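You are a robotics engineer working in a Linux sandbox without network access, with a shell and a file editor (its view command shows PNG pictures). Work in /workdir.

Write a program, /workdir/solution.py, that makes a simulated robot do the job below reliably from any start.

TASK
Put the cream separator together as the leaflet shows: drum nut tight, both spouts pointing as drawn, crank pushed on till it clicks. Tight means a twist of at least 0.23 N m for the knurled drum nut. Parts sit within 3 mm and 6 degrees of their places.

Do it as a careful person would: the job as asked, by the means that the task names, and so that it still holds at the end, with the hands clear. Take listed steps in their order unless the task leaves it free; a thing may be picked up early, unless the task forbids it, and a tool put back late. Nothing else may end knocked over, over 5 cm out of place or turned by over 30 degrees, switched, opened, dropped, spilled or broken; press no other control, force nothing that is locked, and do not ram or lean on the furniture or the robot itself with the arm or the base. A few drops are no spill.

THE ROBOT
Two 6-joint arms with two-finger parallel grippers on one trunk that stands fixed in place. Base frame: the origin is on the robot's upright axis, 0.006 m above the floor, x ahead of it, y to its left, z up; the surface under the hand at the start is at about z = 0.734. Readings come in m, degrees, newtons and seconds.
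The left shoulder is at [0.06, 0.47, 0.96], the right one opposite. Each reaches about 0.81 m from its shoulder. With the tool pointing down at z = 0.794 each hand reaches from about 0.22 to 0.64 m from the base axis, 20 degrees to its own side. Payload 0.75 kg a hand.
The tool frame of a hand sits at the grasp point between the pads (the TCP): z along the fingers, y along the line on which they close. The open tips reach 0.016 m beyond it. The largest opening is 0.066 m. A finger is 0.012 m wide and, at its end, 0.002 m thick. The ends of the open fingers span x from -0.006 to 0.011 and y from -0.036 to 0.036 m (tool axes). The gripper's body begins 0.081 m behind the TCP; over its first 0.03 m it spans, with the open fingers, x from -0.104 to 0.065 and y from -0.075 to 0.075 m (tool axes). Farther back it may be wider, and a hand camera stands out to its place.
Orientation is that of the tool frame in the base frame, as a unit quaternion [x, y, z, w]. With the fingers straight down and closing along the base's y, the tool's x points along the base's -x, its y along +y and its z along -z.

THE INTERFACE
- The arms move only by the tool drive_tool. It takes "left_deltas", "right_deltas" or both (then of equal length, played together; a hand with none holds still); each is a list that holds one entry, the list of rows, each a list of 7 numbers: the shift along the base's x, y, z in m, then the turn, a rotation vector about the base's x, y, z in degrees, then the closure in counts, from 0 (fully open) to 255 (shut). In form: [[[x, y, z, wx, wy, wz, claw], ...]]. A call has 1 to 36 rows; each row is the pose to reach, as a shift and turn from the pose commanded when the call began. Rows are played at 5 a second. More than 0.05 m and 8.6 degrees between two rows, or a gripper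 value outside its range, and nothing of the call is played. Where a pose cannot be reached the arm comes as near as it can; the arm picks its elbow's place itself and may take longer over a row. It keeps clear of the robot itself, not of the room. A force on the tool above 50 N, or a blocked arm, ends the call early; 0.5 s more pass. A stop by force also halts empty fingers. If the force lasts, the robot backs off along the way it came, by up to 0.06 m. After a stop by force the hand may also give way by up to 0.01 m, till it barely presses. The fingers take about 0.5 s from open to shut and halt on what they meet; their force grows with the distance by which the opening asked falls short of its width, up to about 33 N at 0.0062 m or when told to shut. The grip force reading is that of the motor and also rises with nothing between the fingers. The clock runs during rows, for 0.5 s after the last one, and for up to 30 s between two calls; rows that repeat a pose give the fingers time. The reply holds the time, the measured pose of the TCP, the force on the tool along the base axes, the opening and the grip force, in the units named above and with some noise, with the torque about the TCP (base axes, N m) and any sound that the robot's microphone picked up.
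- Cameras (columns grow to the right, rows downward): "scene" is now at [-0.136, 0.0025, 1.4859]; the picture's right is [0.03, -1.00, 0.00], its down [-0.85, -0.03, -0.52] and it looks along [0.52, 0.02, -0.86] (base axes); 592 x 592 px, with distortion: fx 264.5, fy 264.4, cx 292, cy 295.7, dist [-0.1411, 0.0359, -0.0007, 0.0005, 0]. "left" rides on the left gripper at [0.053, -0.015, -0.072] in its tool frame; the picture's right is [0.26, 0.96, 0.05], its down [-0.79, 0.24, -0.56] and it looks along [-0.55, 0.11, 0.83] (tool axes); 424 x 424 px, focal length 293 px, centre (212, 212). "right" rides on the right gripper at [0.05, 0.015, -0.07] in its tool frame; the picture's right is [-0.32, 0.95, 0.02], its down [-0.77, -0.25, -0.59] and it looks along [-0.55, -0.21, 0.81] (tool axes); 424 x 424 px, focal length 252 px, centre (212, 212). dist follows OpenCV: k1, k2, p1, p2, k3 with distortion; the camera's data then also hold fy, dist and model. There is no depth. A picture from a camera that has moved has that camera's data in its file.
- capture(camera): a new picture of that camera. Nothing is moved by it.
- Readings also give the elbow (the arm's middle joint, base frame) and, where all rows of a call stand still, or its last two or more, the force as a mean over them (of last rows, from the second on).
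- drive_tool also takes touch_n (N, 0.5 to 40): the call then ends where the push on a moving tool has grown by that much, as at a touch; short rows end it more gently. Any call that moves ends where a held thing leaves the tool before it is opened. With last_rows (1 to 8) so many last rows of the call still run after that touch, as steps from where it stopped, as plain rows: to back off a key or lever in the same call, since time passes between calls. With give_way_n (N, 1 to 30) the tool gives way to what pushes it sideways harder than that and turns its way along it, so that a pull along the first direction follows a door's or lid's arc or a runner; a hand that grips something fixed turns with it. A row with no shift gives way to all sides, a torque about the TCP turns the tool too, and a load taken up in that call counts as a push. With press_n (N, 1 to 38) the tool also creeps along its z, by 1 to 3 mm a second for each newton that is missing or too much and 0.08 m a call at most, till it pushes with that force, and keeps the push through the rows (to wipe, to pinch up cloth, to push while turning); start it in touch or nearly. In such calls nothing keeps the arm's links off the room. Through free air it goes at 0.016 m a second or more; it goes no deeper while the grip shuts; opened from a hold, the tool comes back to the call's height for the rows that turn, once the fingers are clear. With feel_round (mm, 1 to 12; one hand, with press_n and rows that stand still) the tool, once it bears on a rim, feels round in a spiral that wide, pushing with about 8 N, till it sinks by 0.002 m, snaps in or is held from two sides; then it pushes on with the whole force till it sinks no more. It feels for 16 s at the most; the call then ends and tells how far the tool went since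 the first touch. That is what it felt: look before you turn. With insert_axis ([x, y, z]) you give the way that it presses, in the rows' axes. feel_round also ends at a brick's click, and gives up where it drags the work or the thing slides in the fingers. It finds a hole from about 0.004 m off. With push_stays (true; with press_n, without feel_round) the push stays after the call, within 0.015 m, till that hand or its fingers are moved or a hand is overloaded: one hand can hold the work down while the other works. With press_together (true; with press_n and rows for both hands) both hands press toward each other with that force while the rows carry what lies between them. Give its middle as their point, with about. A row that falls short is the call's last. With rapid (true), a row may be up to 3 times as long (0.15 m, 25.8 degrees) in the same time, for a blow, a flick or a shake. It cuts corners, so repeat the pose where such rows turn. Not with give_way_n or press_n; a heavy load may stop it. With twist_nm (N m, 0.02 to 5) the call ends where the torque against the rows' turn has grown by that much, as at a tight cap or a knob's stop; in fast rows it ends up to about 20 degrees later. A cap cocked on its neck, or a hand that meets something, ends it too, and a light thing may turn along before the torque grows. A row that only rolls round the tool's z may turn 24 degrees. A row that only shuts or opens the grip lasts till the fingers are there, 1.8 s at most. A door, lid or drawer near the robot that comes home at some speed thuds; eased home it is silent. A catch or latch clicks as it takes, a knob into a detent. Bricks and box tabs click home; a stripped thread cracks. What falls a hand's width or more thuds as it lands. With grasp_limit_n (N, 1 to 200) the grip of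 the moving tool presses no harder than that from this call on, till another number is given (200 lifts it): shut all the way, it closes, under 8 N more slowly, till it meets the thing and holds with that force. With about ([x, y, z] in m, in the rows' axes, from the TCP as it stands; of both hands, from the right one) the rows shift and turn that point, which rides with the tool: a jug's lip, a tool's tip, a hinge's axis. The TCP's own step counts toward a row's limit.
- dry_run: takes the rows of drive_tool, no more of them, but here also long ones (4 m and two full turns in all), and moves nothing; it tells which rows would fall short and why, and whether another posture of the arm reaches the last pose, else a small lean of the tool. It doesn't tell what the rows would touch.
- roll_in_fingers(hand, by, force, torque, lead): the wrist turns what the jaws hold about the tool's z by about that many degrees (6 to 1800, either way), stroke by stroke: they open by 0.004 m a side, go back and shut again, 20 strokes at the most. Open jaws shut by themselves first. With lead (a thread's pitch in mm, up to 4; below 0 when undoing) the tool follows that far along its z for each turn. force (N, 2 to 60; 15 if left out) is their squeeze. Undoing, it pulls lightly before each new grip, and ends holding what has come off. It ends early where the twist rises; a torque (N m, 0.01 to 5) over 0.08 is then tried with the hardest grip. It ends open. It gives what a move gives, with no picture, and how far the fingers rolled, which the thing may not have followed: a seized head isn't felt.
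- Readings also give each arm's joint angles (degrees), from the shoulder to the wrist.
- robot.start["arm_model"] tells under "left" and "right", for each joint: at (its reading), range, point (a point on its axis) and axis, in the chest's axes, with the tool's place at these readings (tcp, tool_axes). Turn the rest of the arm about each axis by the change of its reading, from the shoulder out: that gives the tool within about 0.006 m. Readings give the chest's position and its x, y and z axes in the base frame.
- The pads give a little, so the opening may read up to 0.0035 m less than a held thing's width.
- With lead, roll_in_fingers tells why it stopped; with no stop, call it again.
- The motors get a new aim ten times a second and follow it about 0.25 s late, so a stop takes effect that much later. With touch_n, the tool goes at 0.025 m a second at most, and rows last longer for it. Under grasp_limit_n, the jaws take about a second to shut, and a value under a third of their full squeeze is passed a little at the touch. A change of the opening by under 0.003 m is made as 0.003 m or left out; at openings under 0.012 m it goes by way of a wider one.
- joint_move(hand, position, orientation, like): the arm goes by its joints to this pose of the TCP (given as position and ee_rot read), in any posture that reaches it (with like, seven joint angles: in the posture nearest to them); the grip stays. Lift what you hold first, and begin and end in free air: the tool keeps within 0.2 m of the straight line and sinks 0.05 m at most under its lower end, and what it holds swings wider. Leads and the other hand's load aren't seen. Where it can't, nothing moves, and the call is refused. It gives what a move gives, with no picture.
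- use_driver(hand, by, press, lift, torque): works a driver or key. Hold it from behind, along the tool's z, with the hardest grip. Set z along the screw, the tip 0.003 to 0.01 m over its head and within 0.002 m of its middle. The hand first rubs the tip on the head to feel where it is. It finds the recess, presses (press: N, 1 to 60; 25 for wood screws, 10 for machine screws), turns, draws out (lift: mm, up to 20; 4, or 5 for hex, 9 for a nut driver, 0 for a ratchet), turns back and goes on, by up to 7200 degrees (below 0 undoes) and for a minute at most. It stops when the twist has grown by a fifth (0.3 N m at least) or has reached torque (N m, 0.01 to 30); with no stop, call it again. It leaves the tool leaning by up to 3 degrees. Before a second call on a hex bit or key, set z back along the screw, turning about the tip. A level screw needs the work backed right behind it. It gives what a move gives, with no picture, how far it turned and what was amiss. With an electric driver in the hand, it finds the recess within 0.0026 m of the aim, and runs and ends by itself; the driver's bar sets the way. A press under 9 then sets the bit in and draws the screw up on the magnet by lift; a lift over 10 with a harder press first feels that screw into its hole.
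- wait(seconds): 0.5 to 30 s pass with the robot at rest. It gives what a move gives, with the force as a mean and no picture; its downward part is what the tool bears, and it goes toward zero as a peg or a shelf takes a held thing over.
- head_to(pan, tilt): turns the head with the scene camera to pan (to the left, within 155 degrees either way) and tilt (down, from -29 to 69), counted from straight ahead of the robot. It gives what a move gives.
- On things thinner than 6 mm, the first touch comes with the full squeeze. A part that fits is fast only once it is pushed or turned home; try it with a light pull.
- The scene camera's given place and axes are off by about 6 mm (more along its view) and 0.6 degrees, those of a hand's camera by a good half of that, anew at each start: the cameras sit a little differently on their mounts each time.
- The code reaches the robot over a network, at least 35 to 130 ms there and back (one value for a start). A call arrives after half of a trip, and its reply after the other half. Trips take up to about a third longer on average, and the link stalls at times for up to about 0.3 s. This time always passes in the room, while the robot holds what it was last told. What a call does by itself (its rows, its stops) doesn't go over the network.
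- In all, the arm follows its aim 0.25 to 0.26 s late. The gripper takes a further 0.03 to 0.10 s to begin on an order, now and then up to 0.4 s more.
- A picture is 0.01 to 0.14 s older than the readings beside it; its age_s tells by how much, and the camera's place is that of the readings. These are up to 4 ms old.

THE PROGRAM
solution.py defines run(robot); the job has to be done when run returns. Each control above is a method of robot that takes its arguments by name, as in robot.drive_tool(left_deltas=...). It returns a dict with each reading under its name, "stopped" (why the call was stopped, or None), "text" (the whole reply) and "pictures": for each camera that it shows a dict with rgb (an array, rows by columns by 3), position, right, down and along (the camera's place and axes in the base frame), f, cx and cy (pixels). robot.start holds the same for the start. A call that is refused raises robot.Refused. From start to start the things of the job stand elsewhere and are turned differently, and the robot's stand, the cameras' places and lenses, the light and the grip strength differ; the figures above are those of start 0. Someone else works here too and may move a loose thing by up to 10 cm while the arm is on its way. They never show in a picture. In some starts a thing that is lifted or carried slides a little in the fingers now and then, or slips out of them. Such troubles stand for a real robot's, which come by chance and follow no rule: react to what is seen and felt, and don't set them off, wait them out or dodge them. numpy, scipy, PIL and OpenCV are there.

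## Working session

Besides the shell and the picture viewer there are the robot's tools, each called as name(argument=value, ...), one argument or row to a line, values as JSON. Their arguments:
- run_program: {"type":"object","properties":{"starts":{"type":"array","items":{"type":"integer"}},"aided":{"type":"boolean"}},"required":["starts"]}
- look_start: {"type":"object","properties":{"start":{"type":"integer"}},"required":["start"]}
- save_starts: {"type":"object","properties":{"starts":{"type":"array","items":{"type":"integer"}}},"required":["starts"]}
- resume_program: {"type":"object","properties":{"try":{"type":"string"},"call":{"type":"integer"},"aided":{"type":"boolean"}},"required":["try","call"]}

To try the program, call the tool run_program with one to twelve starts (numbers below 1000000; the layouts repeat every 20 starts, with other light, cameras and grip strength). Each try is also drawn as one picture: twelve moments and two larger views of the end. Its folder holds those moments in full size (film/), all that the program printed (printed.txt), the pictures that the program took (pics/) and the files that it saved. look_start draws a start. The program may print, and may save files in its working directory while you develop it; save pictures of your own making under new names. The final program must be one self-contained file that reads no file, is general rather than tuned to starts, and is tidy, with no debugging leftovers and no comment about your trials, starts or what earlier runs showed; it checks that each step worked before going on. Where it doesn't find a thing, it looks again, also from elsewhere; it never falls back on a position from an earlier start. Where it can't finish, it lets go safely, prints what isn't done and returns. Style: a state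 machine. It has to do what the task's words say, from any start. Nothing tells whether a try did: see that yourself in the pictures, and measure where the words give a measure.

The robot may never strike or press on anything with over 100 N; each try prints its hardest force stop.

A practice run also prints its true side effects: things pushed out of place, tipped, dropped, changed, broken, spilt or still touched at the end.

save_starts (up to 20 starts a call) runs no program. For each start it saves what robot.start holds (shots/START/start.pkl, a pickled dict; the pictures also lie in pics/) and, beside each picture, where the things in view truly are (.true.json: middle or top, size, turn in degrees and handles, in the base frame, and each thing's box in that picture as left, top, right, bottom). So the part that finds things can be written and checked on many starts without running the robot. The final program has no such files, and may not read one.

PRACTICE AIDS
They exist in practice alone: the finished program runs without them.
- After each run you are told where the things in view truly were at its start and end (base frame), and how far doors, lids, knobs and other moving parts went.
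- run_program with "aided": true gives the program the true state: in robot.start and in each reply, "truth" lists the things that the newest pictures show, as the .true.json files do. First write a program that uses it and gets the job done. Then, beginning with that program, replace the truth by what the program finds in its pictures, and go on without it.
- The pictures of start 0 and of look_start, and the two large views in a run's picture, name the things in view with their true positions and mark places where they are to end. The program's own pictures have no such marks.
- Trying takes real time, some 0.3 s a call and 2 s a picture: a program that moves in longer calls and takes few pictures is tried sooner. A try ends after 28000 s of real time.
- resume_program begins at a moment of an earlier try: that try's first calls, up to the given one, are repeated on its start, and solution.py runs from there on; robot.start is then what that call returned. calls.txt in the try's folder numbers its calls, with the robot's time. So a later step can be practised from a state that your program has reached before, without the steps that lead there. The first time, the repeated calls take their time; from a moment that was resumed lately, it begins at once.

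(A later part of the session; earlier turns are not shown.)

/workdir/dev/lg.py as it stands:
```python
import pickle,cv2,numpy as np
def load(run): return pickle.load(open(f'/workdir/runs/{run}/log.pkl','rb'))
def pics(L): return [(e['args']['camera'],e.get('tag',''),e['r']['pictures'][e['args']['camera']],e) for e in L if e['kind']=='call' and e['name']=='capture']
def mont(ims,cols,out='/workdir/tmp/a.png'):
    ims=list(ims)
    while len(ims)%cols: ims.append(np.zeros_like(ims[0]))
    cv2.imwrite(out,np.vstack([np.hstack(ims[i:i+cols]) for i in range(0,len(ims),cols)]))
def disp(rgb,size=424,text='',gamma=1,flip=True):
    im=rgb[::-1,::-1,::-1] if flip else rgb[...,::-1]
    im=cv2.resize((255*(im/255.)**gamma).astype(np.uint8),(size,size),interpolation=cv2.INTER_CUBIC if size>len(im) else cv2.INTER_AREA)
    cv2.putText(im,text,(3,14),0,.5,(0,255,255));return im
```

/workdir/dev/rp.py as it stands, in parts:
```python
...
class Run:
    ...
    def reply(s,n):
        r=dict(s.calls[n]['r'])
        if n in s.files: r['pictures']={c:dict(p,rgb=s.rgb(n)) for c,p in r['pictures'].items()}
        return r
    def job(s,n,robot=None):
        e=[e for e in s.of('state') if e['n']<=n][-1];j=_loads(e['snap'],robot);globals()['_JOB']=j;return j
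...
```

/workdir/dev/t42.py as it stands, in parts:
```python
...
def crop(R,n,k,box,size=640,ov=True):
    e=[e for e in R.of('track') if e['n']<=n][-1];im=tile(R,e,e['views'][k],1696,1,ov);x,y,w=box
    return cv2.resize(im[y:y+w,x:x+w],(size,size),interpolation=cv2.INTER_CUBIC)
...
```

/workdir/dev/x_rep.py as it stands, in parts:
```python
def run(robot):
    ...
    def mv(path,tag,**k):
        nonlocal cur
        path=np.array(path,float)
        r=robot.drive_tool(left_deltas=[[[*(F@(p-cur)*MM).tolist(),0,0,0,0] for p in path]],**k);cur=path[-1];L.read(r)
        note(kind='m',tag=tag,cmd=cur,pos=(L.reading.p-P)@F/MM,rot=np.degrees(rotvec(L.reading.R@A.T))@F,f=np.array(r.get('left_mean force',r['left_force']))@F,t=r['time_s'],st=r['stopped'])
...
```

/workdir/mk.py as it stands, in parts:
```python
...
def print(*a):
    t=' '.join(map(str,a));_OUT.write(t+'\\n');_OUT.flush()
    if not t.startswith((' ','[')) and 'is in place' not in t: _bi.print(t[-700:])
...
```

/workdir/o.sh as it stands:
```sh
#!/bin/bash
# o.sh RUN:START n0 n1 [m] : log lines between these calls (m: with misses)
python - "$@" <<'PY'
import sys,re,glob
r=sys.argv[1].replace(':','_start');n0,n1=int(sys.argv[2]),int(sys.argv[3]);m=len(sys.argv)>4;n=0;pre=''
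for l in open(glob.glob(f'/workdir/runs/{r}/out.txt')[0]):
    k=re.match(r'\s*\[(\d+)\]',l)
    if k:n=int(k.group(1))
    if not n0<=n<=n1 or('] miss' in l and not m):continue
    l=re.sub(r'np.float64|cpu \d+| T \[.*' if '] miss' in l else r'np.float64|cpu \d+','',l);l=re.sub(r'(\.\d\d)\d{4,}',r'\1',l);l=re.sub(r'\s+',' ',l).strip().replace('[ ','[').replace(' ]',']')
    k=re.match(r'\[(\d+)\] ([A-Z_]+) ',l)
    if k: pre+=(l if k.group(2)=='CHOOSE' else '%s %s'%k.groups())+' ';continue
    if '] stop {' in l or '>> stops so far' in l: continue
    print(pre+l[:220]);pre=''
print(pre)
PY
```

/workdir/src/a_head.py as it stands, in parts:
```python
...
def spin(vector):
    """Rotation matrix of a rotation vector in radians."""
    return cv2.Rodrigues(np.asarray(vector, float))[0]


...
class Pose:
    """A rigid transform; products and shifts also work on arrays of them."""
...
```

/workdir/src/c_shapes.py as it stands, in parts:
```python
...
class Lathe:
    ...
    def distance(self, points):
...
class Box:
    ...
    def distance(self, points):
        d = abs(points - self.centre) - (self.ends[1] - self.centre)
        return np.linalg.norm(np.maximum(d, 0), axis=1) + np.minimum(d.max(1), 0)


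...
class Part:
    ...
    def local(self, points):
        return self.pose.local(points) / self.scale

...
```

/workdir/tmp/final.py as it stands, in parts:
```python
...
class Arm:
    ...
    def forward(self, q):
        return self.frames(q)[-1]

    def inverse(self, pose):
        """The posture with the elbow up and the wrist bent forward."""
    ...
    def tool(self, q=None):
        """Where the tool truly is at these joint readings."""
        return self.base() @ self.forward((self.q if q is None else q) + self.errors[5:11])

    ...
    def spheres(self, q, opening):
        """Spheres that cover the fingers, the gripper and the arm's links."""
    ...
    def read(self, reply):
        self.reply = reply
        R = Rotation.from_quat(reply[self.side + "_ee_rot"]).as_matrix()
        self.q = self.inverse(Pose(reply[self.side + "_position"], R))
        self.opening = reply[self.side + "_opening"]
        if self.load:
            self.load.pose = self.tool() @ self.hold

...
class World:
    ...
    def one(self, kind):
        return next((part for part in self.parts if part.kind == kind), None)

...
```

```bash
cd /workdir && ./o.sh 050:311 0 135 | cut -c1-260 | head -120
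```

```text
0 SURVEY find tank 71 21 [0.665, -0.344]
find milk spout 85 32 0 [0.53, 0.275]
find cream spout 88 5 0 [0.568, -0.029]
find chamber 66 52 23 [0.581, 0.466]
find ring 80 34 26 [0.456, -0.133]
find float 91 9 7 [0.341, -0.003]
find carrier 77 6 3 [0.313, -0.082]
find disc 74 69 65 63 61 52 49 48 39 5 [0.385, 0.284]
find top disc 56 41 39 [0.489, 0.665]
find cover 85 14 12 [0.375, 0.14]
find nut 82 32 27 [0.4, -0.001]
find plug 18 16 14 [0.382, 0.466]
find crank 65 22 21 [0.365, -0.208]
find stand 67 51 43 [0.663, 0.102]
find disc 52 49 48 5 [0.295, 0.368]
find plug 62 55 20 [0.662, 0.102]
58 READ_LEAFLET [60] drawing {'merit': np.float32(0.78), 'radius': 44, 'stubs': [[1.08, 0.78], [270.7, 0.36], [180.05, 0.24]]}
[62] drawing {'merit': np.float32(0.81), 'radius': 44, 'stubs': [[0.75, 0.84], [270.64, 0.37], [179.86, 0.23]]}
[62] bearings {'a': array([89.1, 179.9]), 'b': array([89. , 179.6])}
[62] CHOOSE 0 ring 62 SET_ASIDE plan 2.19 left lean 55 q [-23. -22. 43. -57. 36. 78.] [-62. -27. 60. 15. 85. 25.]
62 APPROACH track plug [64] merit 72 72 72 72 moved [-0.7 1.3 0.4] [-0. 0. -0.] on body
64 GRASP 71 LIFT 72 CARRY 74 ALIGN track plug [75] merit 67 66 67 67 67 67 moved [0.1 0. 2.7] [1.6 -0.3 0.] on body [-193.1 94. 54.2]
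75 LOWER 81 RELEASE [86] CHOOSE 0 ring plan 2.45 left lean 49 q [-59. -15. 41. 49. 25. -60.] [-25. -50. 84. -65. 30. 91.]
86 APPROACH track ring [88] merit 87 87 87 moved [0.7 -0.1 0.5] [0. -0. 0.] on body
88 GRASP 97 LIFT 98 CARRY 100 ALIGN track ring [103, 102] merit 86 51 86 86 86 86 moved [2.2 -5.2 -1.7] [-0.9 -3.4 2.2] on body [0.3 -3.7 248.8]
103 LOWER track ring [108, 109] merit 81 81 80 moved [-0.3 0.4 0.7] [-0.1 -0.1 0.] on body [-0.6 0.1 154.6]
113 RELEASE 116 VERIFY track ring [117, 118] merit 86 86 moved [0.1 0.5 0.1] [0.3 0.1 -0.] on body [0.1 0.5 133.5]
The ring is in place, within 0.5 mm and 0.3 degrees.
[118] CHOOSE 1 carrier plan 0.07 left lean 25 q [-66. -32. 60. 2. 38. 1.] [-38. -52. 67. 2. 50. 1.]
118 APPROACH track carrier [121] merit 70 70 70 moved [0.1 1.2 0.7] [0. 0. 0.] on body
121 GRASP 127 LIFT 128 CARRY 129 ALIGN track carrier [132, 131] merit 67 66 67 moved [0.5 -1.2 -1.1] [-0.1 0.3 -0.5] on body [-0.8 -1.6 248.7]
132 LOWER 
```

```bash
cd /workdir && python - <<'E'
from PIL import Image
import glob
fs=sorted(glob.glob('runs/049_start311/film/*.png'))[6:]
ims=[Image.open(f) for f in fs]
W=Image.new('RGB',(3*600,2*400))
for i,im in enumerate(ims):
    W.paste(im.crop((180,120,405,270)).resize((600,400),Image.LANCZOS),((i%3)*600,(i//3)*400))
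W.save('tmp/a.png')
E
paste <(sed -n 55,100p runs/049_start311/calls.txt) <(sed -n 55,100p runs/050_start311/calls.txt)
```

```text
55 98.6 s capture	55 99.0 s capture
56 101.8 s drive_tool	56 102.2 s drive_tool
57 101.8 s capture	57 102.2 s capture
58 107.8 s drive_tool	58 108.6 s drive_tool
59 142.3 s drive_tool	59 143.2 s drive_tool
60 142.4 s capture	60 143.2 s capture
61 146.2 s drive_tool	61 147.1 s drive_tool
62 146.3 s capture	62 147.1 s capture
63 168.8 s drive_tool	63 166.5 s drive_tool
64 168.8 s capture	64 166.5 s capture
65 170.2 s drive_tool	65 167.9 s drive_tool
66 171.4 s drive_tool	66 169.1 s drive_tool
67 172.3 s drive_tool	67 170.0 s drive_tool
68 173.5 s drive_tool	68 171.0 s drive_tool
69 174.4 s drive_tool	69 171.9 s drive_tool
70 175.8 s drive_tool	70 172.9 s drive_tool
71 178.1 s drive_tool	71 174.2 s drive_tool
72 186.2 s drive_tool	72 176.6 s drive_tool
73 191.5 s drive_tool	73 184.6 s drive_tool
74 191.6 s capture	74 190.0 s drive_tool
75 192.8 s drive_tool	75 190.0 s capture
76 193.7 s drive_tool	76 191.4 s drive_tool
77 194.7 s drive_tool	77 192.4 s drive_tool
78 195.6 s drive_tool	78 193.3 s drive_tool
79 196.6 s drive_tool	79 194.3 s drive_tool
80 197.5 s drive_tool	80 195.2 s drive_tool
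81 198.5 s drive_tool	81 196.2 s drive_tool
82 200.7 s drive_tool	82 197.5 s drive_tool
83 203.2 s wait	83 200.1 s wait
84 204.8 s drive_tool	84 201.8 s drive_tool
85 207.0 s drive_tool	85 204.0 s drive_tool
86 208.8 s drive_tool	86 205.8 s drive_tool
87 216.8 s drive_tool	87 213.2 s drive_tool
88 216.8 s capture	88 213.2 s capture
89 221.1 s drive_tool	89 214.8 s drive_tool
90 221.2 s capture	90 216.2 s drive_tool
91 224.8 s drive_tool	91 217.3 s drive_tool
92 224.9 s capture	92 218.3 s drive_tool
93 229.1 s drive_tool	93 219.2 s drive_tool
94 229.2 s capture	94 220.2 s drive_tool
95 237.2 s drive_tool	95 221.1 s drive_tool
96 237.2 s capture	96 222.1 s drive_tool
97 238.9 s drive_tool	97 223.4 s drive_tool
98 240.0 s drive_tool	98 225.8 s drive_tool
99 241.2 s drive_tool	99 233.7 s drive_tool
100 242.1 s drive_tool	100 236.8 s drive_tool
```

View /workdir/tmp/a.png

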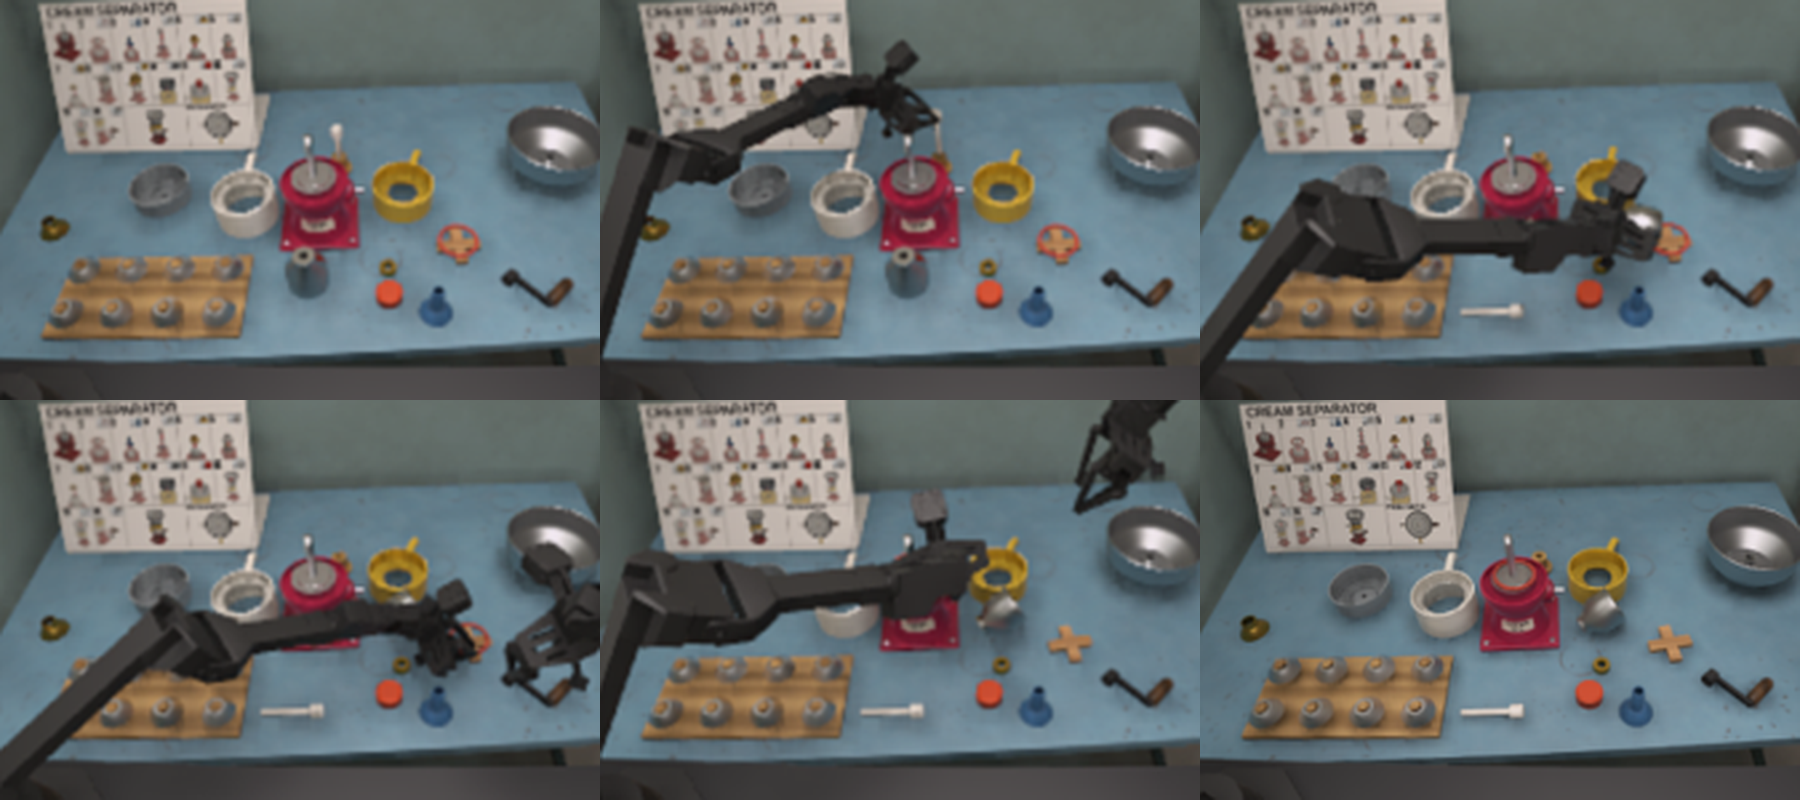

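```bash
cd /workdir && cat src/b_arm*
```

```text
# ---------------------------------------------------------------- arms

class Stopped(Exception):
    """A move ended early, or a step did not work."""


WIDEST = 0.066
SIGHT = np.array([0, -0.1, 1])  # in a hand camera's frame: the middle of what the open fingers leave free
# Cross-sections of a finger in mm: along the tool's z, from and to along x, from and to outward of the pad.
FINGER = np.array([(-81, -21, 21, 4, 26), (-60, -29, 29, 5, 26), (-47, -24, 30, 4, 25), (-35, -19, 21, 3, 22),
                   (0, -7, 14, 0, 7), (16, -6, 11.5, 0, 2)])


def finger_spheres():
    spheres = []
    for z in (15, 12.5, 9.5, 6, 2, -3, -9, -17, -27, -39, -53, -69):
        x0, x1, y0, y1 = (np.interp(z, FINGER[:, 0], column) for column in FINGER.T[1:])
        r = (y1 - y0) / 2
        spheres += [(x, y0 + r, z, r) for x in np.linspace(x0 + r, x1 - r, int((x1 - x0) / (r + 2)) + 1)]
    return np.array(spheres) * MM


FINGER_SPHERES = finger_spheres()
# The rail and its edges, the camera, the housing and the wrist.
GRIPPER_SPHERES = np.array([*product((-6.5, 6.5), range(-60, 61, 20), [-95.5], [15.5]),
                            *product((-16.5, 16.5), range(-70, 71, 20), (-86, -105), [6]),
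                            (54, 17, -82, 15.5), (34, 8, -87, 9), (-80, 0, -116, 31), (-48, 0, -116, 25),
                            (0, 0, -125, 36), (0, 0, -150, 40), (0, 0, -175, 36)]) * MM


class Arm:
    """One arm: kinematics, its calibration, and moves that allow for sag and joint friction."""

    AXES = (Z, Y, Y, X, Y, X)
    # Likely size of the errors: shift and tilt of the base, joint offsets, shift and turn of the camera.
    DOUBT = np.r_[[3 * MM] * 3, np.radians([0.2, 0.2, 0.9, 0.5, 0.5, 2, 2, 2]),
                  2.5 * MM, 2.5 * MM, 4 * MM, np.radians([0.3] * 3)]
    LIMITS = np.radians([(-168, -170, 16, -165, 14, -168), (168, -10, 160, 165, 122, 168)])
    SPARE = np.radians([5, 1.2, 9, 8, 3, 5])
    WEIGHTS = np.array([7.8, 7.8, 8.8])  # N: upper arm, forearm, hand
    GIVE = np.radians([0.3, 0.28, 0.17, 0.8, 0.33, 1.2])  # of each joint, per N m

    def __init__(self, robot, side):
        self.robot, self.side = robot, side
        self.sign = 1 if side == "left" else -1
        model = robot.start["arm_model"][side]
        chest = np.array(robot.start["chest position"])
        points = np.array([model["point"][1], model["point"][3], model["point"][5], model["tcp"]]) + chest
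        self.shoulder = points[0]
        self.links = np.linalg.norm(np.diff(points, axis=0), axis=1)
        tool = Pose(points[3], Rotation.from_matrix(np.transpose(model["tool_axes"])).as_matrix())
        self.mount = tool.inv() @ camera_pose(robot.start["pictures"][side])
        self.errors = np.zeros(17)
        self.lag, self.lag_doubt = np.zeros((6, 2)), np.tile(np.diag(np.radians([0.3, 0.08]) ** 2), (6, 1, 1))
        self.claw, self.load, self.hold = 0, None, Pose()
        self.read(robot.start)
        self.aim, self.adrift, self.sliding = self.q, True, np.zeros(6)

    def imagined(self, opening, load=None, hold=None):
        """A copy to plan with."""
        arm = copy(self)
        arm.opening, arm.load, arm.hold = opening, load, hold
        return arm

    def frames(self, q):
        """The frame after each joint, and last the tool's."""
        frame, out = Pose(self.shoulder), []
        for axis, value, length in zip(self.AXES, q, (0, 0, self.links[0], self.links[1], 0, 0)):
            frame = frame @ Pose(X * length, spin(axis * value))
            out.append(frame)
        return out + [frame @ Pose(X * self.links[2], turn(Y, 90))]

    def forward(self, q):
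        return self.frames(q)[-1]

    def inverse(self, pose):
        """The posture with the elbow up and the wrist bent forward."""
        upper, fore, hand = self.links
        x, y, z = np.moveaxis(pose.p - hand * pose.axis - self.shoulder, -1, 0)
        bend = np.arccos(np.clip((x * x + y * y + z * z - upper ** 2 - fore ** 2) / (2 * upper * fore), -1, 1))
        lift = np.arctan2(z, np.hypot(x, y)) + np.arctan2(fore * np.sin(bend), upper + fore * np.cos(bend))
        waist, slope = np.arctan2(y, x), (bend - lift)[..., None]
        out = np.stack([np.cos(waist), np.sin(waist), 0 * waist], axis=-1)
        along, aside, under = ((axis[..., None] * pose.R).sum(-2) for axis in (
            out * np.cos(slope) - Z * np.sin(slope), out[..., [1, 0, 2]] * [-1, 1, 1],
            -out * np.sin(slope) - Z * np.cos(slope)))
        return np.stack([waist, -lift, bend, np.arctan2(aside[..., 2], under[..., 2]),
                         np.arccos(np.clip(along[..., 2], -1, 1)), np.arctan2(along[..., 1], -along[..., 0])], axis=-1)

    def base(self):
        return Pose().turned(spin([*self.errors[3:5], 0]), self.shoulder).shifted(self.errors[:3])

    def tool(self, q=None):
        """Where the tool truly is at these joint readings."""
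        return self.base() @ self.forward((self.q if q is None else q) + self.errors[5:11])

    def joints(self, pose):
        """The joint readings at which the tool truly has this pose."""
        return self.inverse(self.base().inv() @ pose) - self.errors[5:11]

    def eye(self):
        return self.mount @ Pose(self.errors[11:14], spin(self.errors[14:]))

    def jacobian(self, q, point):
        """How a point that rides on the tool shifts and turns with each joint."""
        frames = self.frames(q + self.errors[5:11])[:6]
        axes = np.array([frame.R @ axis for frame, axis in zip(frames, self.AXES)])
        return np.hstack([np.cross(axes, point - np.array([frame.p for frame in frames])), axes]).T

    def eye_jacobian(self, q):
        """How the camera shifts and turns with each of the errors."""
        lens = self.forward(q + self.errors[5:11]) @ self.eye()
        jacobian = np.zeros((6, 17))
        jacobian[:3, :3], jacobian[:3, 11:14], jacobian[3:, 14:] = np.eye(3), lens.R, lens.R
        jacobian[:, 3:5] = np.hstack([np.cross([X, Y], lens.p - self.shoulder), [X, Y]]).T
        jacobian[:, 5:11] = self.jacobian(q, lens.p)
        return jacobian

    def gaze(self, target, bearing, dip, distance, cant=0.0):
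        """The tool's pose in which its camera has the target between the open fingers."""
        sight = turn(Z, bearing) @ turn(Y, dip) @ X
        R = turn(Z, bearing) @ turn(Y, dip + 123)
        R = turn(sight, cant) @ between(R @ self.mount.R @ SIGHT, sight) @ R
        return Pose(target - sight * distance - R @ self.mount.p, R)

    def rest(self):
        return self.inverse(Pose(self.shoulder + [0.2, 0, 0.19], turn(Y, 180)))

    def reaches(self, path):
        return ((path > self.LIMITS[0] - self.SPARE) & (path < self.LIMITS[1] + self.SPARE)).all()

    def within_reach(self, tool, point):
        """The tool's pose, leant a little about a point if the arm would otherwise be stretched too far."""
        wrist = backed(tool, self.links[2]).p
        leant = (tool.turned(turn(np.cross(wrist - point, self.shoulder - wrist), by / 2), point) for by in range(17))
        return next((pose for pose in leant if self.joints(pose)[2] > np.radians(12)), tool)

    def strain(self, q):
        """How awkward a posture is: 0 well inside the joints' ranges, infinite outside them."""
        room = np.degrees(np.minimum(q - self.LIMITS[0], self.LIMITS[1] - q))
        cost = np.maximum(0, 1 - room / [10, 5, 30, 60, 15, 20]) ** 2 @ [1, 1, 3, 1, 1, 1]
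        return cost + np.where(room.min(-1) < 0, np.inf, 0)

    def spheres(self, q, opening):
        """Spheres that cover the fingers, the gripper and the arm's links."""
        frames = self.frames(q + self.errors[5:11])
        fingers = FINGER_SPHERES + [0, opening / 2, 0, 0]
        hand = np.vstack([fingers, fingers * [1, -1, 1, 1], GRIPPER_SPHERES * [1, -self.sign, 1, 1]])
        links = np.vstack([np.linspace(frames[4].p, frames[2].p, 10),
                           np.linspace(frames[2].p, frames[1].p, 6)[1:3]])
        return self.base()(np.vstack([frames[6](hand[:, :3]), links])), np.r_[hand[:, 3], np.full(len(links), 0.042)]

    def band(self, q):
        """Sag and friction: the middle and the half width of the range in which each joint rests beside its aim."""
        frames = self.frames(q)
        centres = np.array([(frames[1].p + frames[2].p) / 2, (frames[2].p + frames[4].p) / 2,
                            frames[6]([-0.02, 0, -0.1])])
        shoulder, elbow, roll = (self.WEIGHTS[j - 1:] @ np.cross(Z, centres[j - 1:] - frames[j].p) @ frames[j].R @ axis
                                 for j, axis in ((1, Y), (2, Y), (3, X)))
        return self.lag + np.radians([[0, 0.5 + 0.115 * shoulder, 0.1 * elbow, 0.6 * roll, 0, 0],
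                                      [0.16, 0.55 + 0.075 * shoulder, 0.4, 0.2, 0.2, 0.2]]).T

    def learn(self, travel):
        """Kalman update of each joint's band from where it has come to rest."""
        self.lag_doubt += np.diag(np.radians([0.06, 0.005]) ** 2 + (travel * np.array([0.012, 0.002])) ** 2)
        for j, (middle, half) in enumerate(self.band(self.q)):
            lag = self.q[j] - self.aim[j] - middle
            if abs(self.sliding[j]) < 1 and abs(lag) > half:
                self.sliding[j] = -np.sign(lag)
            if abs(self.sliding[j]) == 1:
                row = np.array([1, -self.sliding[j]])
                gain = self.lag_doubt[j] @ row / (row @ self.lag_doubt[j] @ row + np.radians(0.03) ** 2)
                self.lag[j] += gain * (lag + self.sliding[j] * half)
                self.lag_doubt[j] -= np.outer(gain, row @ self.lag_doubt[j])

    def read(self, reply):
        self.reply = reply
        R = Rotation.from_quat(reply[self.side + "_ee_rot"]).as_matrix()
        self.q = self.inverse(Pose(reply[self.side + "_position"], R))
        self.opening = reply[self.side + "_opening"]
        if self.load:
            self.load.pose = self.tool() @ self.hold

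    def reset(self, q):
        """Goes to q by an absolute command, after which the motors' aim is known."""
        pose = self.forward(q)
        self.read(self.robot.joint_move(hand=self.side, position=pose.p.tolist(),
                                        orientation=Rotation.from_matrix(pose.R).as_quat().tolist()))
        self.aim, self.adrift = q, False
        self.lag[:, 0] = 0
        self.feel_friction()

    def feel_friction(self):
        middle, half = self.band(self.q).T
        self.sliding = np.clip((self.aim + middle - self.q) / half, -1, 1)

    def send(self, aims, **options):
        """Plays these aims of the motors; returns False if the robot ended the move early."""
        poses = [self.forward(self.aim)]
        for aim in map(self.forward, aims):
            last = poses[-1]
            count = int(max(np.linalg.norm(aim.p - last.p) / 0.048, aim.angle(last) / 8.3)) + 1
            poses += [last.towards(aim, (k + 1) / count) for k in range(count)]
        for k in range(0, len(poses) - 1, 36):
            rows = [[*(pose.p - poses[k].p).tolist(), *np.degrees(rotvec(pose.R @ poses[k].R.T)).tolist(), self.claw]
                    for pose in poses[k + 1:k + 37]]
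            self.read(self.robot.drive_tool(**{self.side + "_deltas": [rows]}, **options))
            if self.reply["stopped"] or "out of reach" in self.reply["text"]:
                note(kind="stop", text=self.reply["text"].split("time_s")[0], stopped=self.reply["stopped"])
                self.aim, self.adrift, self.sliding = self.q - self.band(self.q)[:, 0], True, np.zeros(6)
                self.lag_doubt[:, 0, 0] += np.radians(1) ** 2
                return False
        self.aim = aims[-1]
        return True

    def follow(self, path, free=True, **options):
        """Moves through these postures. In free air, the lag at the end is learnt from."""
        aims, first, last = [], self.q, self.q
        for q in path:
            self.sliding = np.clip(self.sliding + (q - last) / np.radians(0.04), -1, 1)
            middle, half = self.band(q).T
            aims.append(q - middle + self.sliding * half)
            last = q
        if not self.send(aims + aims[-1:], **options):
            raise Stopped(self.reply["stopped"] or "out of reach")
        if free:
            self.learn(abs(self.q - first).max())

    def sweep(self, postures, pace=0.03):
        """Moves by the joints through a few postures, starting and ending gently."""
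        path = []
        for a, b in zip([self.q, *postures], postures):
            share = np.linspace(0, 1, int(1.5 * self.way(a, b) / pace) + 2)[1:]
            path += [a + (b - a) * s * s * (3 - 2 * s) for s in share]
        self.follow(path)

    def way(self, a, b):
        return float(np.linalg.norm((a - b) * [0.55, 0.5, 0.35, 0.2, 0.22, 0.2]))

    def easiest(self, goal, onward):
        """The goal, or a pose that leans slightly from it and so spares the big joints a needless reversal."""
        q = self.joints(goal)
        needless = (self.joints(goal.shifted(onward * MM)) - q) * self.sliding > np.radians(-0.02)
        jacobian = self.jacobian(q, goal(self.hold.p) if self.load else goal.p) * np.repeat([1, 0.04], 3)[:, None]
        options = []
        for still in ([], [1], [2], [1, 2]):
            change, moving = np.zeros(6), np.setdiff1d(range(6), still)
            change[still] = (self.q - q)[still]
            change[moving] = np.linalg.lstsq(jacobian[:, moving], -jacobian @ change, rcond=None)[0]
            reverses = needless & ((q + change - self.q) * self.sliding < -1e-6)
            options.append((np.linalg.norm(jacobian @ change) + reverses @ [0, 0.8, 0.4, 0, 0, 0] * MM, q + change))
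        return self.tool(min(options, key=lambda option: option[0])[1])

    def line(self, goal, pace=0.012, free=True, **options):
        """Moves the tool straight to a pose."""
        tool = self.tool()
        count = int(max(np.linalg.norm(goal.p - tool.p) / pace, goal.angle(tool) / 5)) + 1
        path = np.array([self.joints(tool.towards(goal, (k + 1) / count)) for k in range(count)])
        if not self.reaches(path):
            raise Stopped("out of reach")
        self.follow(path, free, **options)

    def settle(self, goal, onward, within, pace=0.012):
        """One step of a straight approach, with corrections. Returns False if something holds the tool back."""
        point, misses, lag = self.hold.p if self.load else np.zeros(3), [], self.lag.copy()
        for slack in (1, 1.2, 1.5, 2, 2):
            self.line(self.easiest(goal, onward), pace)
            note(kind="miss", arm=self, goal=goal)
            miss = self.tool()(point) - goal(point)
            ahead = miss @ onward
            if np.linalg.norm(miss - onward * max(ahead, 0.35 * ahead)) < within * slack:
                break
            goal = goal.shifted(onward * max(ahead, 0))
            misses.append(miss - onward * max(ahead, 0))
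            lasting = len(misses) > 1 and misses[-1] @ misses[-2] > 0.7 * misses[-2] @ misses[-2]
            if lasting and np.linalg.norm(sum(misses)) > 9 * MM:
                self.lag = lag
                return False
        return True

    def twist(self, tool, centre, degrees, pace, torque):
        """Turns the tool clockwise about an upright axis. Returns False if the torque stopped it."""
        turns = np.linspace(0, degrees, int(degrees / pace) + 2)[1:]
        try:
            self.follow([self.joints(tool.turned(turn(Z, -by), centre)) for by in turns], False, twist_nm=torque)
        except Stopped as reason:
            if "torque" not in str(reason):
                raise
            return False
        return True

    def push(self, tool, force):
        """Aims so far beyond this pose that the soft joints press the load on with this force."""
        q = self.joints(tool)
        self.sliding = np.clip((self.joints(tool.shifted(unit(force) * 0.01)) - q) / np.radians(1), -1, 1)
        middle, half = self.band(q).T
        aim = q - middle + self.sliding * half + self.GIVE * (force @ self.jacobian(q, self.load.pose.p)[:3])
        if not self.send([*np.linspace(self.aim, aim, int(self.way(self.aim, aim) / 0.008) + 3)[1:], aim]):
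            raise Stopped(self.reply["stopped"] or "out of reach")

    def relax(self):
        self.push(self.tool(), np.zeros(3))

    def fingers(self, opening):
        self.claw = int(np.clip(round(255 * (1 - opening / WIDEST)), 0, 255))
        self.send([self.aim] * 3, grasp_limit_n=200)


def camera_pose(picture):
    axes = np.transpose([picture["right"], picture["down"], picture["along"]])
    return Pose(picture["position"], Rotation.from_matrix(axes).as_matrix())
```

```bash
cd /workdir && ls runs/050_start311/pics | grep png | sed -n 28,40p; for f in runs/049_start311/pics/{081,093,109}_left.json; do python -c "
import json,sys;d=json.load(open('$f'));print({k:d[k] for k in d if k in('position','along','right')})"; done; for f in $(ls runs/050_start311/pics/*.json | sed -n 33,35p); do python -c "
import json,sys;d=json.load(open('$f'));print('$f',{k:d[k] for k in d if k in('position','along','right')})"; done; cat dev/harness.py
```

```text
066_right.png
068_right.png
071_right.png
076_left.png
078_left.png
081_left.png
094_left.png
109_left.png
125_right.png
126_left.png
131_left.png
132_right.png
141_left.png
{'position': [0.5782, 0.2159, 0.884], 'right': [0.8076, 0.5457, -0.2236], 'along': [0.571, -0.8185, 0.0646]}
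{'position': [0.2922, 0.118, 0.8972], 'right': [0.9652, 0.2477, 0.0835], 'along': [0.1177, -0.1269, -0.9849]}
{'position': [0.3624, -0.0402, 0.8224], 'right': [0.4719, 0.8575, -0.2049], 'along': [0.8742, -0.4853, -0.0175]}
runs/050_start311/pics/081_left.json {'position': [0.5772, 0.2155, 0.8843], 'right': [0.806, 0.5501, -0.2185], 'along': [0.5726, -0.8181, 0.0528]}
runs/050_start311/pics/094_left.json {'position': [0.2933, 0.1167, 0.8993], 'right': [0.967, 0.2348, 0.0988], 'along': [0.131, -0.1257, -0.9833]}
runs/050_start311/pics/109_left.json {'position': [0.3588, -0.0418, 0.8183], 'right': [0.464, 0.8604, -0.2107], 'along': [0.8766, -0.4801, -0.0298]}


# ---- development harness
import sys, pickle as _pickle, traceback as _tb, time as _time, io as _io, base64 as _b64, zlib as _zlib
_LOG = []; _G = globals(); _SPY = [None]; _RGB = {}; _RESUME = None; _UNTIL = None; _TRUTH = {}
np.set_printoptions(linewidth=200, suppress=True, precision=1)
class _Halt(BaseException): pass
def _dumps(o):
    ids = {id(s): ('solid', k, i) for k, v in SHAPES.items() for i, s in enumerate(v)}
    ids.update({id(v): ('shape', k) for k, v in SHAPES.items()})
    class P(_pickle.Pickler):
        def persistent_id(s, x):
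            if isinstance(x, type) and _G.get(x.__name__) is x: return ('class', x.__name__)
            if x is _SPY[0]: return ('robot',)
            if isinstance(x, View): return ('none',)
            return ids.get(id(x))
    f = _io.BytesIO(); P(f).dump(o); return f.getvalue()
def _loads(b, robot=None):
    class U(_pickle.Unpickler):
        def persistent_load(s, k):
            return {'class': lambda: _G.get('_OLD' + k[1], _G[k[1]]), 'robot': lambda: robot, 'none': lambda: None, 'shape': lambda: SHAPES[k[1]], 'solid': lambda: SHAPES[k[1]][k[2]]}[k[0]]()
    return U(_io.BytesIO(b)).load()
def note(kind, **k):
    n = _SPY[0].n if _SPY[0] else 0
    if kind == 'state':
        job = k.pop('job'); k['done'] = job.done; k['snap'] = _dumps(job); _G['_JOB'] = job
        print('[%d] %s %d %s  cpu %.0f' % (n, k['state'].upper(), job.done, (STEPS + ['-'])[job.done], _time.process_time()))
        if _UNTIL and _UNTIL(job, k['state']): _LOG.append(dict(kind=kind, n=n, **k)); raise _Halt()
    elif kind == 'track':
        p = k.pop('part'); g = k.pop('guess'); w = _JOB.world
        k['views'] = [dict(n=_RGB.get(id(v.rgb), (0,))[0], side=v.arm.side, p=v.pose.p, R=v.pose.R, f=v.focal, c=v.centre, free=np.packbits(v.free)) for v in k['views']]
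        k['part'] = (p.kind, p.pose.p, p.pose.R); k['parts'] = [(o.kind, o.pose.p, o.pose.R, o.place) for o in w.parts if o is not p]; k['scale'] = w.scale
        if sys._getframe(2).f_code.co_name != 'settle': print('   track', p.kind, [v['n'] for v in k['views']], 'merit', ' '.join('%d' % (m * 100) for m in k['merits']), 'moved', (p.pose.p - g.p) * 1e3, np.degrees(rotvec(p.pose.R @ g.R.T)), 'on body', w.one('body').local(p.pose.p) * 1e3 if p.place != 'table' else '')
    elif kind == 'miss':
        a = k.pop('arm'); g = k.pop('goal'); F = turn(Z, heading(g.p - a.shoulder))
        k['miss'] = (a.tool().p - g.p) @ F * 1e3
        print('   [%d] miss' % n, k['miss'], '%.1fdeg' % a.tool().angle(g), 'open %.1f' % (a.opening * 1e3), 'F', np.array(a.reply.get(a.side + '_mean force', a.reply[a.side + '_force'])) @ F, 'T', np.array(a.reply[a.side + '_ft_torque']).tolist())
    elif kind == 'plan':
        p = k.pop('plan')
        if p.arm: print('   plan %.2f' % p.cost, p.arm.side, 'lean %.0f' % (angle(p.hold.axis, -Z) * np.sign(-p.hold.R[2, 0] + 1e-6)), 'q', np.round(np.degrees(p.arm.joints(_JOB.part.pose @ p.hold))), np.round(np.degrees(p.arm.joints(p.goal.pose @ p.hold))))
        else: print('   no plan')
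    elif kind == 'find': print('   find', k['what'], ' '.join('%d' % (m * 100) for m, p in k['tried'][:10 if k['what'] == 'disc' else 3]), k['tried'][0][1].tolist() if k['tried'] else '')
    elif kind not in ('call', 'start'): print('   [%d]' % n, kind, k)
    _LOG.append(dict(kind=kind, n=n, **k))
def _slim(r):
    r = dict(r); r['pictures'] = {c: {a: b for a, b in p.items() if a != 'rgb'} for c, p in r.get('pictures', {}).items()}; return r
class _Spy:
    def __init__(s, r): s._r = r; s.start = r.start; s.Refused = r.Refused; s.n = 0
    def __getattr__(s, name):
        def call(**k):
            s.n += 1
            r = getattr(s._r, name)(**k)
            if name == 'capture':
                for p in r['pictures'].values(): _RGB[id(p['rgb'])] = (s.n, p['rgb'])
            note(kind='call', name=name, args=k, r=_slim(r))
            extra = [l for l in r['text'].split('\n') if l and not l.startswith(('time_s', 'left', 'right', 'chest', 'head', 'stops so', 'stopped in'))]
            if extra and name != 'capture': print('   [%d] >>' % s.n, ' | '.join(extra)[:400])
            return r
        return call
_run = run
def run(robot):
    _LOG.clear(); spy = _SPY[0] = _Spy(robot); note(kind='start', r=_slim(robot.start)); t = _time.time()
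    try:
        if _RESUME:
            _R = min(_RESUME, key=lambda r: abs(r[3] - robot.start.get('time_s',-1))); spy.n = _R[0]; job = _loads(_zlib.decompress(_b64.b64decode(_R[2])), spy); _G['_JOB'] = job
            if '_patch' in _G: _patch(job)
            job.run(getattr(job, _R[1]))
        else: _run(spy)
    except _Halt: pass
    except Exception: print(_tb.format_exc())
    _pickle.dump(_LOG, open('log.pkl', 'wb')); print('wall', round(_time.time() - t), 'cpu', round(_time.process_time()), 'calls', spy.n)
```

```bash
cd /workdir/dev && cat > t53.py <<'E'
from rp import *
R=Run('050:311')
j=R.job(86);w=j.world;a=j.arms[0];c=w.one('cover');print(c.pose.p,w.scale,w.one('plug').pose.p)
for n in (73,74,76,80,81,84,85,87):
    e=R.calls[n]
    if e['name']!='drive_tool': continue
    m=max(k for k in R.calls if k<n and k not in R.files);a.load=None;a.read(R.reply(m));p0=a.forward(a.q)
    rows=np.array(e['args']['left_deltas'][0]);print(n,len(rows),'open',a.opening)
    for r in rows[::1 if n==87 else 4]:
        q=a.inverse(Pose(p0.p+r[:3],spin(np.radians(r[3:6]))@p0.R));C,rad=a.spheres(q,a.opening);d=c.distance(C)-rad;k=d.argmin()
        print('   ',a.tool(q).p*1e3,np.round(a.tool(q).axis,2).tolist(),'cover gap %.1f'%(d[k]*1e3),k,len(d),a.tool(q).local(C[k])*1e3,np.degrees(q))
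E
python t53.py
```

```text
[0.4 0.1 0.7] 0.9824965643171008 [0.3 0.2 0.8]
73 36 open 0.0224
    [657.1 110.3 888.6] [0.4, -0.69, -0.6] cover gap 38.0 165 177 [  -0.     0.  -199.8] [-23.3 -25.9  42.4 -49.7  38.3  69.1]
    [655.9 109.4 907.9] [0.46, -0.66, -0.59] cover gap 38.0 165 177 [  -0.    -0.  -199.8] [-24.4 -29.4  45.6 -47.1  34.4  63.2]
    [647.8 112.6 971.8] [0.45, -0.68, -0.58] cover gap 38.0 165 177 [  -0.     0.  -199.8] [-24.  -35.   44.2 -42.6  40.2  57.1]
    [ 625.3  126.1 1061.3] [0.45, -0.68, -0.58] cover gap 38.0 165 177 [  -0.    -0.  -199.8] [-23.8 -43.8  42.4 -35.3  48.5  47.4]
    [ 605.7  142.5 1116.5] [0.46, -0.66, -0.6] cover gap 38.0 165 177 [  -0.     0.  -199.8] [-23.6 -49.7  41.5 -30.2  53.9  40.6]
    [ 601.4  129.7 1083.3] [0.41, -0.64, -0.65] cover gap 38.0 165 177 [  -0.    -0.  -199.8] [-24.9 -46.9  41.2 -28.7  55.4  39.3]
    [ 569.5   97.4 1041.3] [0.3, -0.6, -0.74] cover gap 38.0 165 177 [  -0.    -0.  -199.8] [-29.5 -44.6  41.6 -24.6  59.4  36.7]
    [513.3  59.1 980.7] [0.14, -0.48, -0.87] cover gap 38.0 165 177 [  -0.     0.  -199.8] [-36.6 -41.1  42.4 -18.4  65.6  32.8]
    [439.6  32.  916.7] [-0.02, -0.28, -0.96] cover gap 38.0 165 177 [  -0.     0.  -199.8] [-45.1 -36.9  43.6 -11.4  73.2  28.4]
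74 24 open 0.0224
    [368.8  21.7 903.3] [-0.07, -0.07, -1.0] cover gap 38.0 165 177 [  -0.     0.  -199.8] [-53.5 -36.5  44.   -4.4  82.3  25.9]
    [302.9  29.6 865.5] [-0.08, 0.19, -0.98] cover gap 38.0 165 177 [  -0.     0.  -199.8] [-61.6 -33.7  47.    2.2  89.2  22.5]
    [256.4  42.7 844.3] [-0.04, 0.39, -0.92] cover gap 38.0 165 177 [  -0.    -0.  -199.8] [-68.  -31.6  49.4   7.5  94.7  19.8]
    [232.   52.  835.4] [0.01, 0.49, -0.87] cover gap 38.0 165 177 [  -0.     0.  -199.8] [-71.8 -30.3  50.8  10.5  97.8  18.2]
    [246.5  56.1 845.1] [0.03, 0.47, -0.88] cover gap 38.0 165 177 [  -0.    -0.  -199.8] [-70.4 -32.4  52.3  11.7  96.4  19.9]
    [304.4  95.3 830.8] [0.03, 0.47, -0.88] cover gap 38.0 165 177 [  -0.     0.  -199.8] [-63.1 -33.8  58.1  15.1  90.9  25.5]
76 4 open 0.0224
    [304.4 113.3 785.1] [-0.02, 0.53, -0.85] cover gap 18.2 25 177 [10.5 14.4  2. ] [-61.9 -28.9  59.6  14.7  88.8  25.1]
80 2 open 0.0224
    [306.4 111.4 768.4] [0.01, 0.49, -0.87] cover gap 13.2 37 177 [ 11.   19.1 -17. ] [-61.9 -28.8  62.1  15.3  83.2  24.2]
81 2 open 0.0224
    [306.3 112.  764.4] [0.01, 0.49, -0.87] cover gap 12.6 37 177 [ 11.   19.1 -17. ] [-61.9 -28.4  62.2  15.4  82.8  23.9]
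84 3 open 0.0264
    [306.7 111.6 766.2] [0.02, 0.49, -0.87] cover gap 10.9 37 177 [ 11.   21.1 -17. ] [-62.  -28.7  62.4  15.5  82.7  23.8]
85 8 open 0.0373
    [310.3 100.1 793.8] [0.04, 0.45, -0.89] cover gap 11.8 5 177 [10.5 19.8 15. ] [-62.3 -31.4  60.9  15.4  84.4  24.3]
    [308.9  86.  822.3] [0.04, 0.45, -0.89] cover gap 33.7 5 177 [10.5 19.8 15. ] [-63.1 -31.9  55.8  15.   90.   25. ]
87 23 open 0.066
    [305.2  82.4 846. ] [0.02, 0.47, -0.88] cover gap 38.0 165 177 [  -0.    -0.  -199.8] [-63.5 -32.4  52.3  14.5  95.5  26. ]
    [304.6  83.8 866. ] [0.02, 0.47, -0.88] cover gap 38.0 165 177 [  -0.     0.  -199.8] [-63.5 -34.3  51.8  14.6  97.8  26.5]
    [305.9  85.2 851.8] [0.02, 0.48, -0.87] cover gap 38.0 165 177 [  -0.    -0.  -199.8] [-63.4 -32.8  52.   14.9  96.8  25.3]
    [311.5  85.5 840.2] [0.04, 0.49, -0.87] cover gap 30.1 5 177 [10.5 34.2 15. ] [-63.2 -31.6  52.1  15.9  95.2  23. ]
    [320.7  81.8 835.5] [0.08, 0.46, -0.88] cover gap 26.6 5 177 [10.5 34.2 15. ] [-63.1 -31.3  52.3  17.5  92.6  19.4]
    [332.6  76.6 830. ] [0.13, 0.43, -0.89] cover gap 25.5 5 177 [10.5 34.2 15. ] [-62.9 -31.1  52.5  19.6  89.1  14.7]
    [346.6  69.9 824.2] [0.2, 0.4, -0.9] cover gap 29.2 5 177 [10.5 34.2 15. ] [-62.7 -30.7  52.9  22.1  84.9   9. ]
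    [362.   61.6 818.8] [0.27, 0.35, -0.9] cover gap 35.8 5 177 [10.5 34.2 15. ] [-62.5 -30.4  53.2  25.   80.1   2.6]
    [377.9  51.7 814.1] [0.34, 0.29, -0.89] cover gap 38.0 165 177 [  -0.     0.  -199.8] [-62.3 -30.1  53.7  28.1  74.8  -4.3]
    [385.7  46.  812.3] [0.37, 0.26, -0.89] cover gap 38.0 165 177 [  -0.    -0.  -199.8] [-62.2 -29.9  54.1  29.6  72.   -7.9]
    [393.5  40.4 810.4] [0.41, 0.22, -0.88] cover gap 38.0 165 177 [  -0.    -0.  -199.8] [-62.1 -29.7  54.3  31.4  69.2 -11.7]
    [407.8  27.7 807.8] [0.48, 0.15, -0.87] cover gap 38.0 165 177 [  -0.    -0.  -199.8] [-61.9 -29.4  55.   34.8  63.2 -19.4]
    [420.1  14.  806.2] [0.53, 0.07, -0.84] cover gap 38.0 165 177 [  -0.     0.  -199.8] [-61.7 -29.1  55.7  38.3  57.2 -27.1]
    [429.9  -0.3 805.2] [0.58, -0.01, -0.82] cover gap 38.0 165 177 [  -0.    -0.  -199.8] [-61.5 -28.8  56.4  41.7  51.2 -34.7]
    [436.8 -14.5 804.7] [0.61, -0.1, -0.79] cover gap 38.0 165 177 [  -0.     0.  -199.8] [-61.3 -28.4  57.1  45.1  45.4 -42. ]
    [441.  -28.3 804.3] [0.63, -0.18, -0.76] cover gap 38.0 165 177 [  -0.     0.  -199.8] [-61.1 -28.1  57.7  48.2  39.9 -48.9]
    [442.8 -40.8 803.9] [0.63, -0.25, -0.73] cover gap 38.0 165 177 [  -0.    -0.  -199.8] [-61.  -27.8  58.3  51.2  34.8 -55.3]
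    [442.7 -51.8 803.4] [0.63, -0.31, -0.71] cover gap 38.0 165 177 [  -0.     0.  -199.8] [-60.8 -27.5  58.8  53.8  30.4 -60.9]
    [441.4 -60.7 802.8] [0.62, -0.37, -0.69] cover gap 38.0 165 177 [  -0.    -0.  -199.8] [-60.7 -27.3  59.2  56.   26.7 -65.5]
    [439.7 -67.4 802.2] [0.61, -0.41, -0.68] cover gap 38.0 165 177 [  -0.    -0.  -199.8] [-60.6 -27.   59.5  57.6  23.9 -69.1]
    [438.3 -71.6 801.8] [0.6, -0.43, -0.67] cover gap 38.0 165 177 [  -0.    -0.  -199.8] [-60.5 -26.9  59.7  58.7  22.2 -71.4]
    [437.8 -73.  801.6] [0.6, -0.44, -0.67] cover gap 38.0 165 177 [  -0.     0.  -199.8] [-60.5 -26.9  59.8  59.1  21.5 -72.1]
    [437.8 -73.  801.6] [0.6, -0.44, -0.67] cover gap 38.0 165 177 [  -0.     0.  -199.8] [-60.5 -26.9  59.8  59.1  21.5 -72.1]
```

```bash
cd /workdir && grep -A1 APPROACH runs/050_start311/out.txt | grep track | cut -c1-140; python - <<'E'
from PIL import Image
fs=['runs/049_start311/pics/093_left.png','runs/050_start311/pics/094_left.png','runs/049_start311/pics/109_left.png','runs/050_start311/pics/109_left.png','runs/049_start311/pics/111_right.png','runs/049_start311/pics/113_left.png']
W=Image.new('RGB',(3*600,2*600))
for i,f in enumerate(fs):
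    im=Image.open(f)
    if '111' in f: im=im.crop((130,110,350,330))
    W.paste(im.rotate(180).resize((600,600),Image.LANCZOS),((i//2)*600,(i%2)*600))
W.save('tmp/a.png')
E
```

```text
   track plug [64] merit 72 72 72 72 moved [-0.7  1.3  0.4] [-0.  0. -0.] on body 
   track ring [88] merit 87 87 87 moved [ 0.7 -0.1  0.5] [ 0. -0.  0.] on body 
   track carrier [121] merit 70 70 70 moved [0.1 1.2 0.7] [0. 0. 0.] on body 
   track disc [152] merit 73 73 moved [ 0.1 -0.2  0.3] [ 0. -0.  0.] on body 
   track disc [182] merit 75 75 moved [-0.2 -0.3  0.2] [ 0. -0. -0.] on body 
   track disc [214] merit 79 79 79 moved [-0.5 -0.7  0.2] [ 0. -0. -0.] on body 
   track disc [248] merit 78 78 moved [-0.3 -0.   0.2] [0. 0. 0.] on body 
   track disc [280] merit 74 74 moved [ 0.  -0.3  0.8] [ 0. -0. -0.] on body 
   track disc [314] merit 80 80 80 moved [-0.2 -0.3  0.4] [-0. -0. -0.] on body 
   track disc [347] merit 72 72 moved [-0.1 -0.1  0.3] [-0. -0.  0.] on body 
   track disc [386] merit 76 76 moved [-0.1 -0.   0. ] [ 0.  0. -0.] on body 
   track top disc [417] merit 80 80 moved [-0.3 -0.3  0.2] [ 0. -0. -0.] on body 
   track cover [450] merit 62 62 moved [-0.7  0.1  0.9] [-0. -0.  0.] on body 
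   track nut [482] merit 82 82 82 82 moved [ 0.2  0.4 -0.9] [ 0.  0. -0.] on body 
   track milk spout [612] merit 71 65 71 70 70 moved [-1.4  0.4  2. ] [-0.   0.   0.8] on body 
   track cream spout [648] merit 78 78 moved [ 0.9  0.4 -1. ] [-0.   0.  -0.4] on body 
   track cream spout [672] merit 79 79 78 moved [ 0.8  0.1 -0.9] [0.  0.  1.1] on body 
   track chamber [706] merit 73 73 73 moved [ 0.7 -0.3 -1.3] [ 0.  0. -0.] on body 
   track float [733] merit 77 77 77 moved [ 0.6  0.1 -0.8] [0. 0. 0.] on body 
   track tank [764] merit 74 74 74 moved [-1.  -0.4  0.9] [0. 0. 0.] on body 
   track tank [787] merit 72 72 72 moved [ 0.  -0.3 -0.2] [-0.  0. -0.] on body 
   track plug [820] merit 63 63 63 63 moved [0.8 0.1 0.3] [-0.  0. -0.] on body 
```

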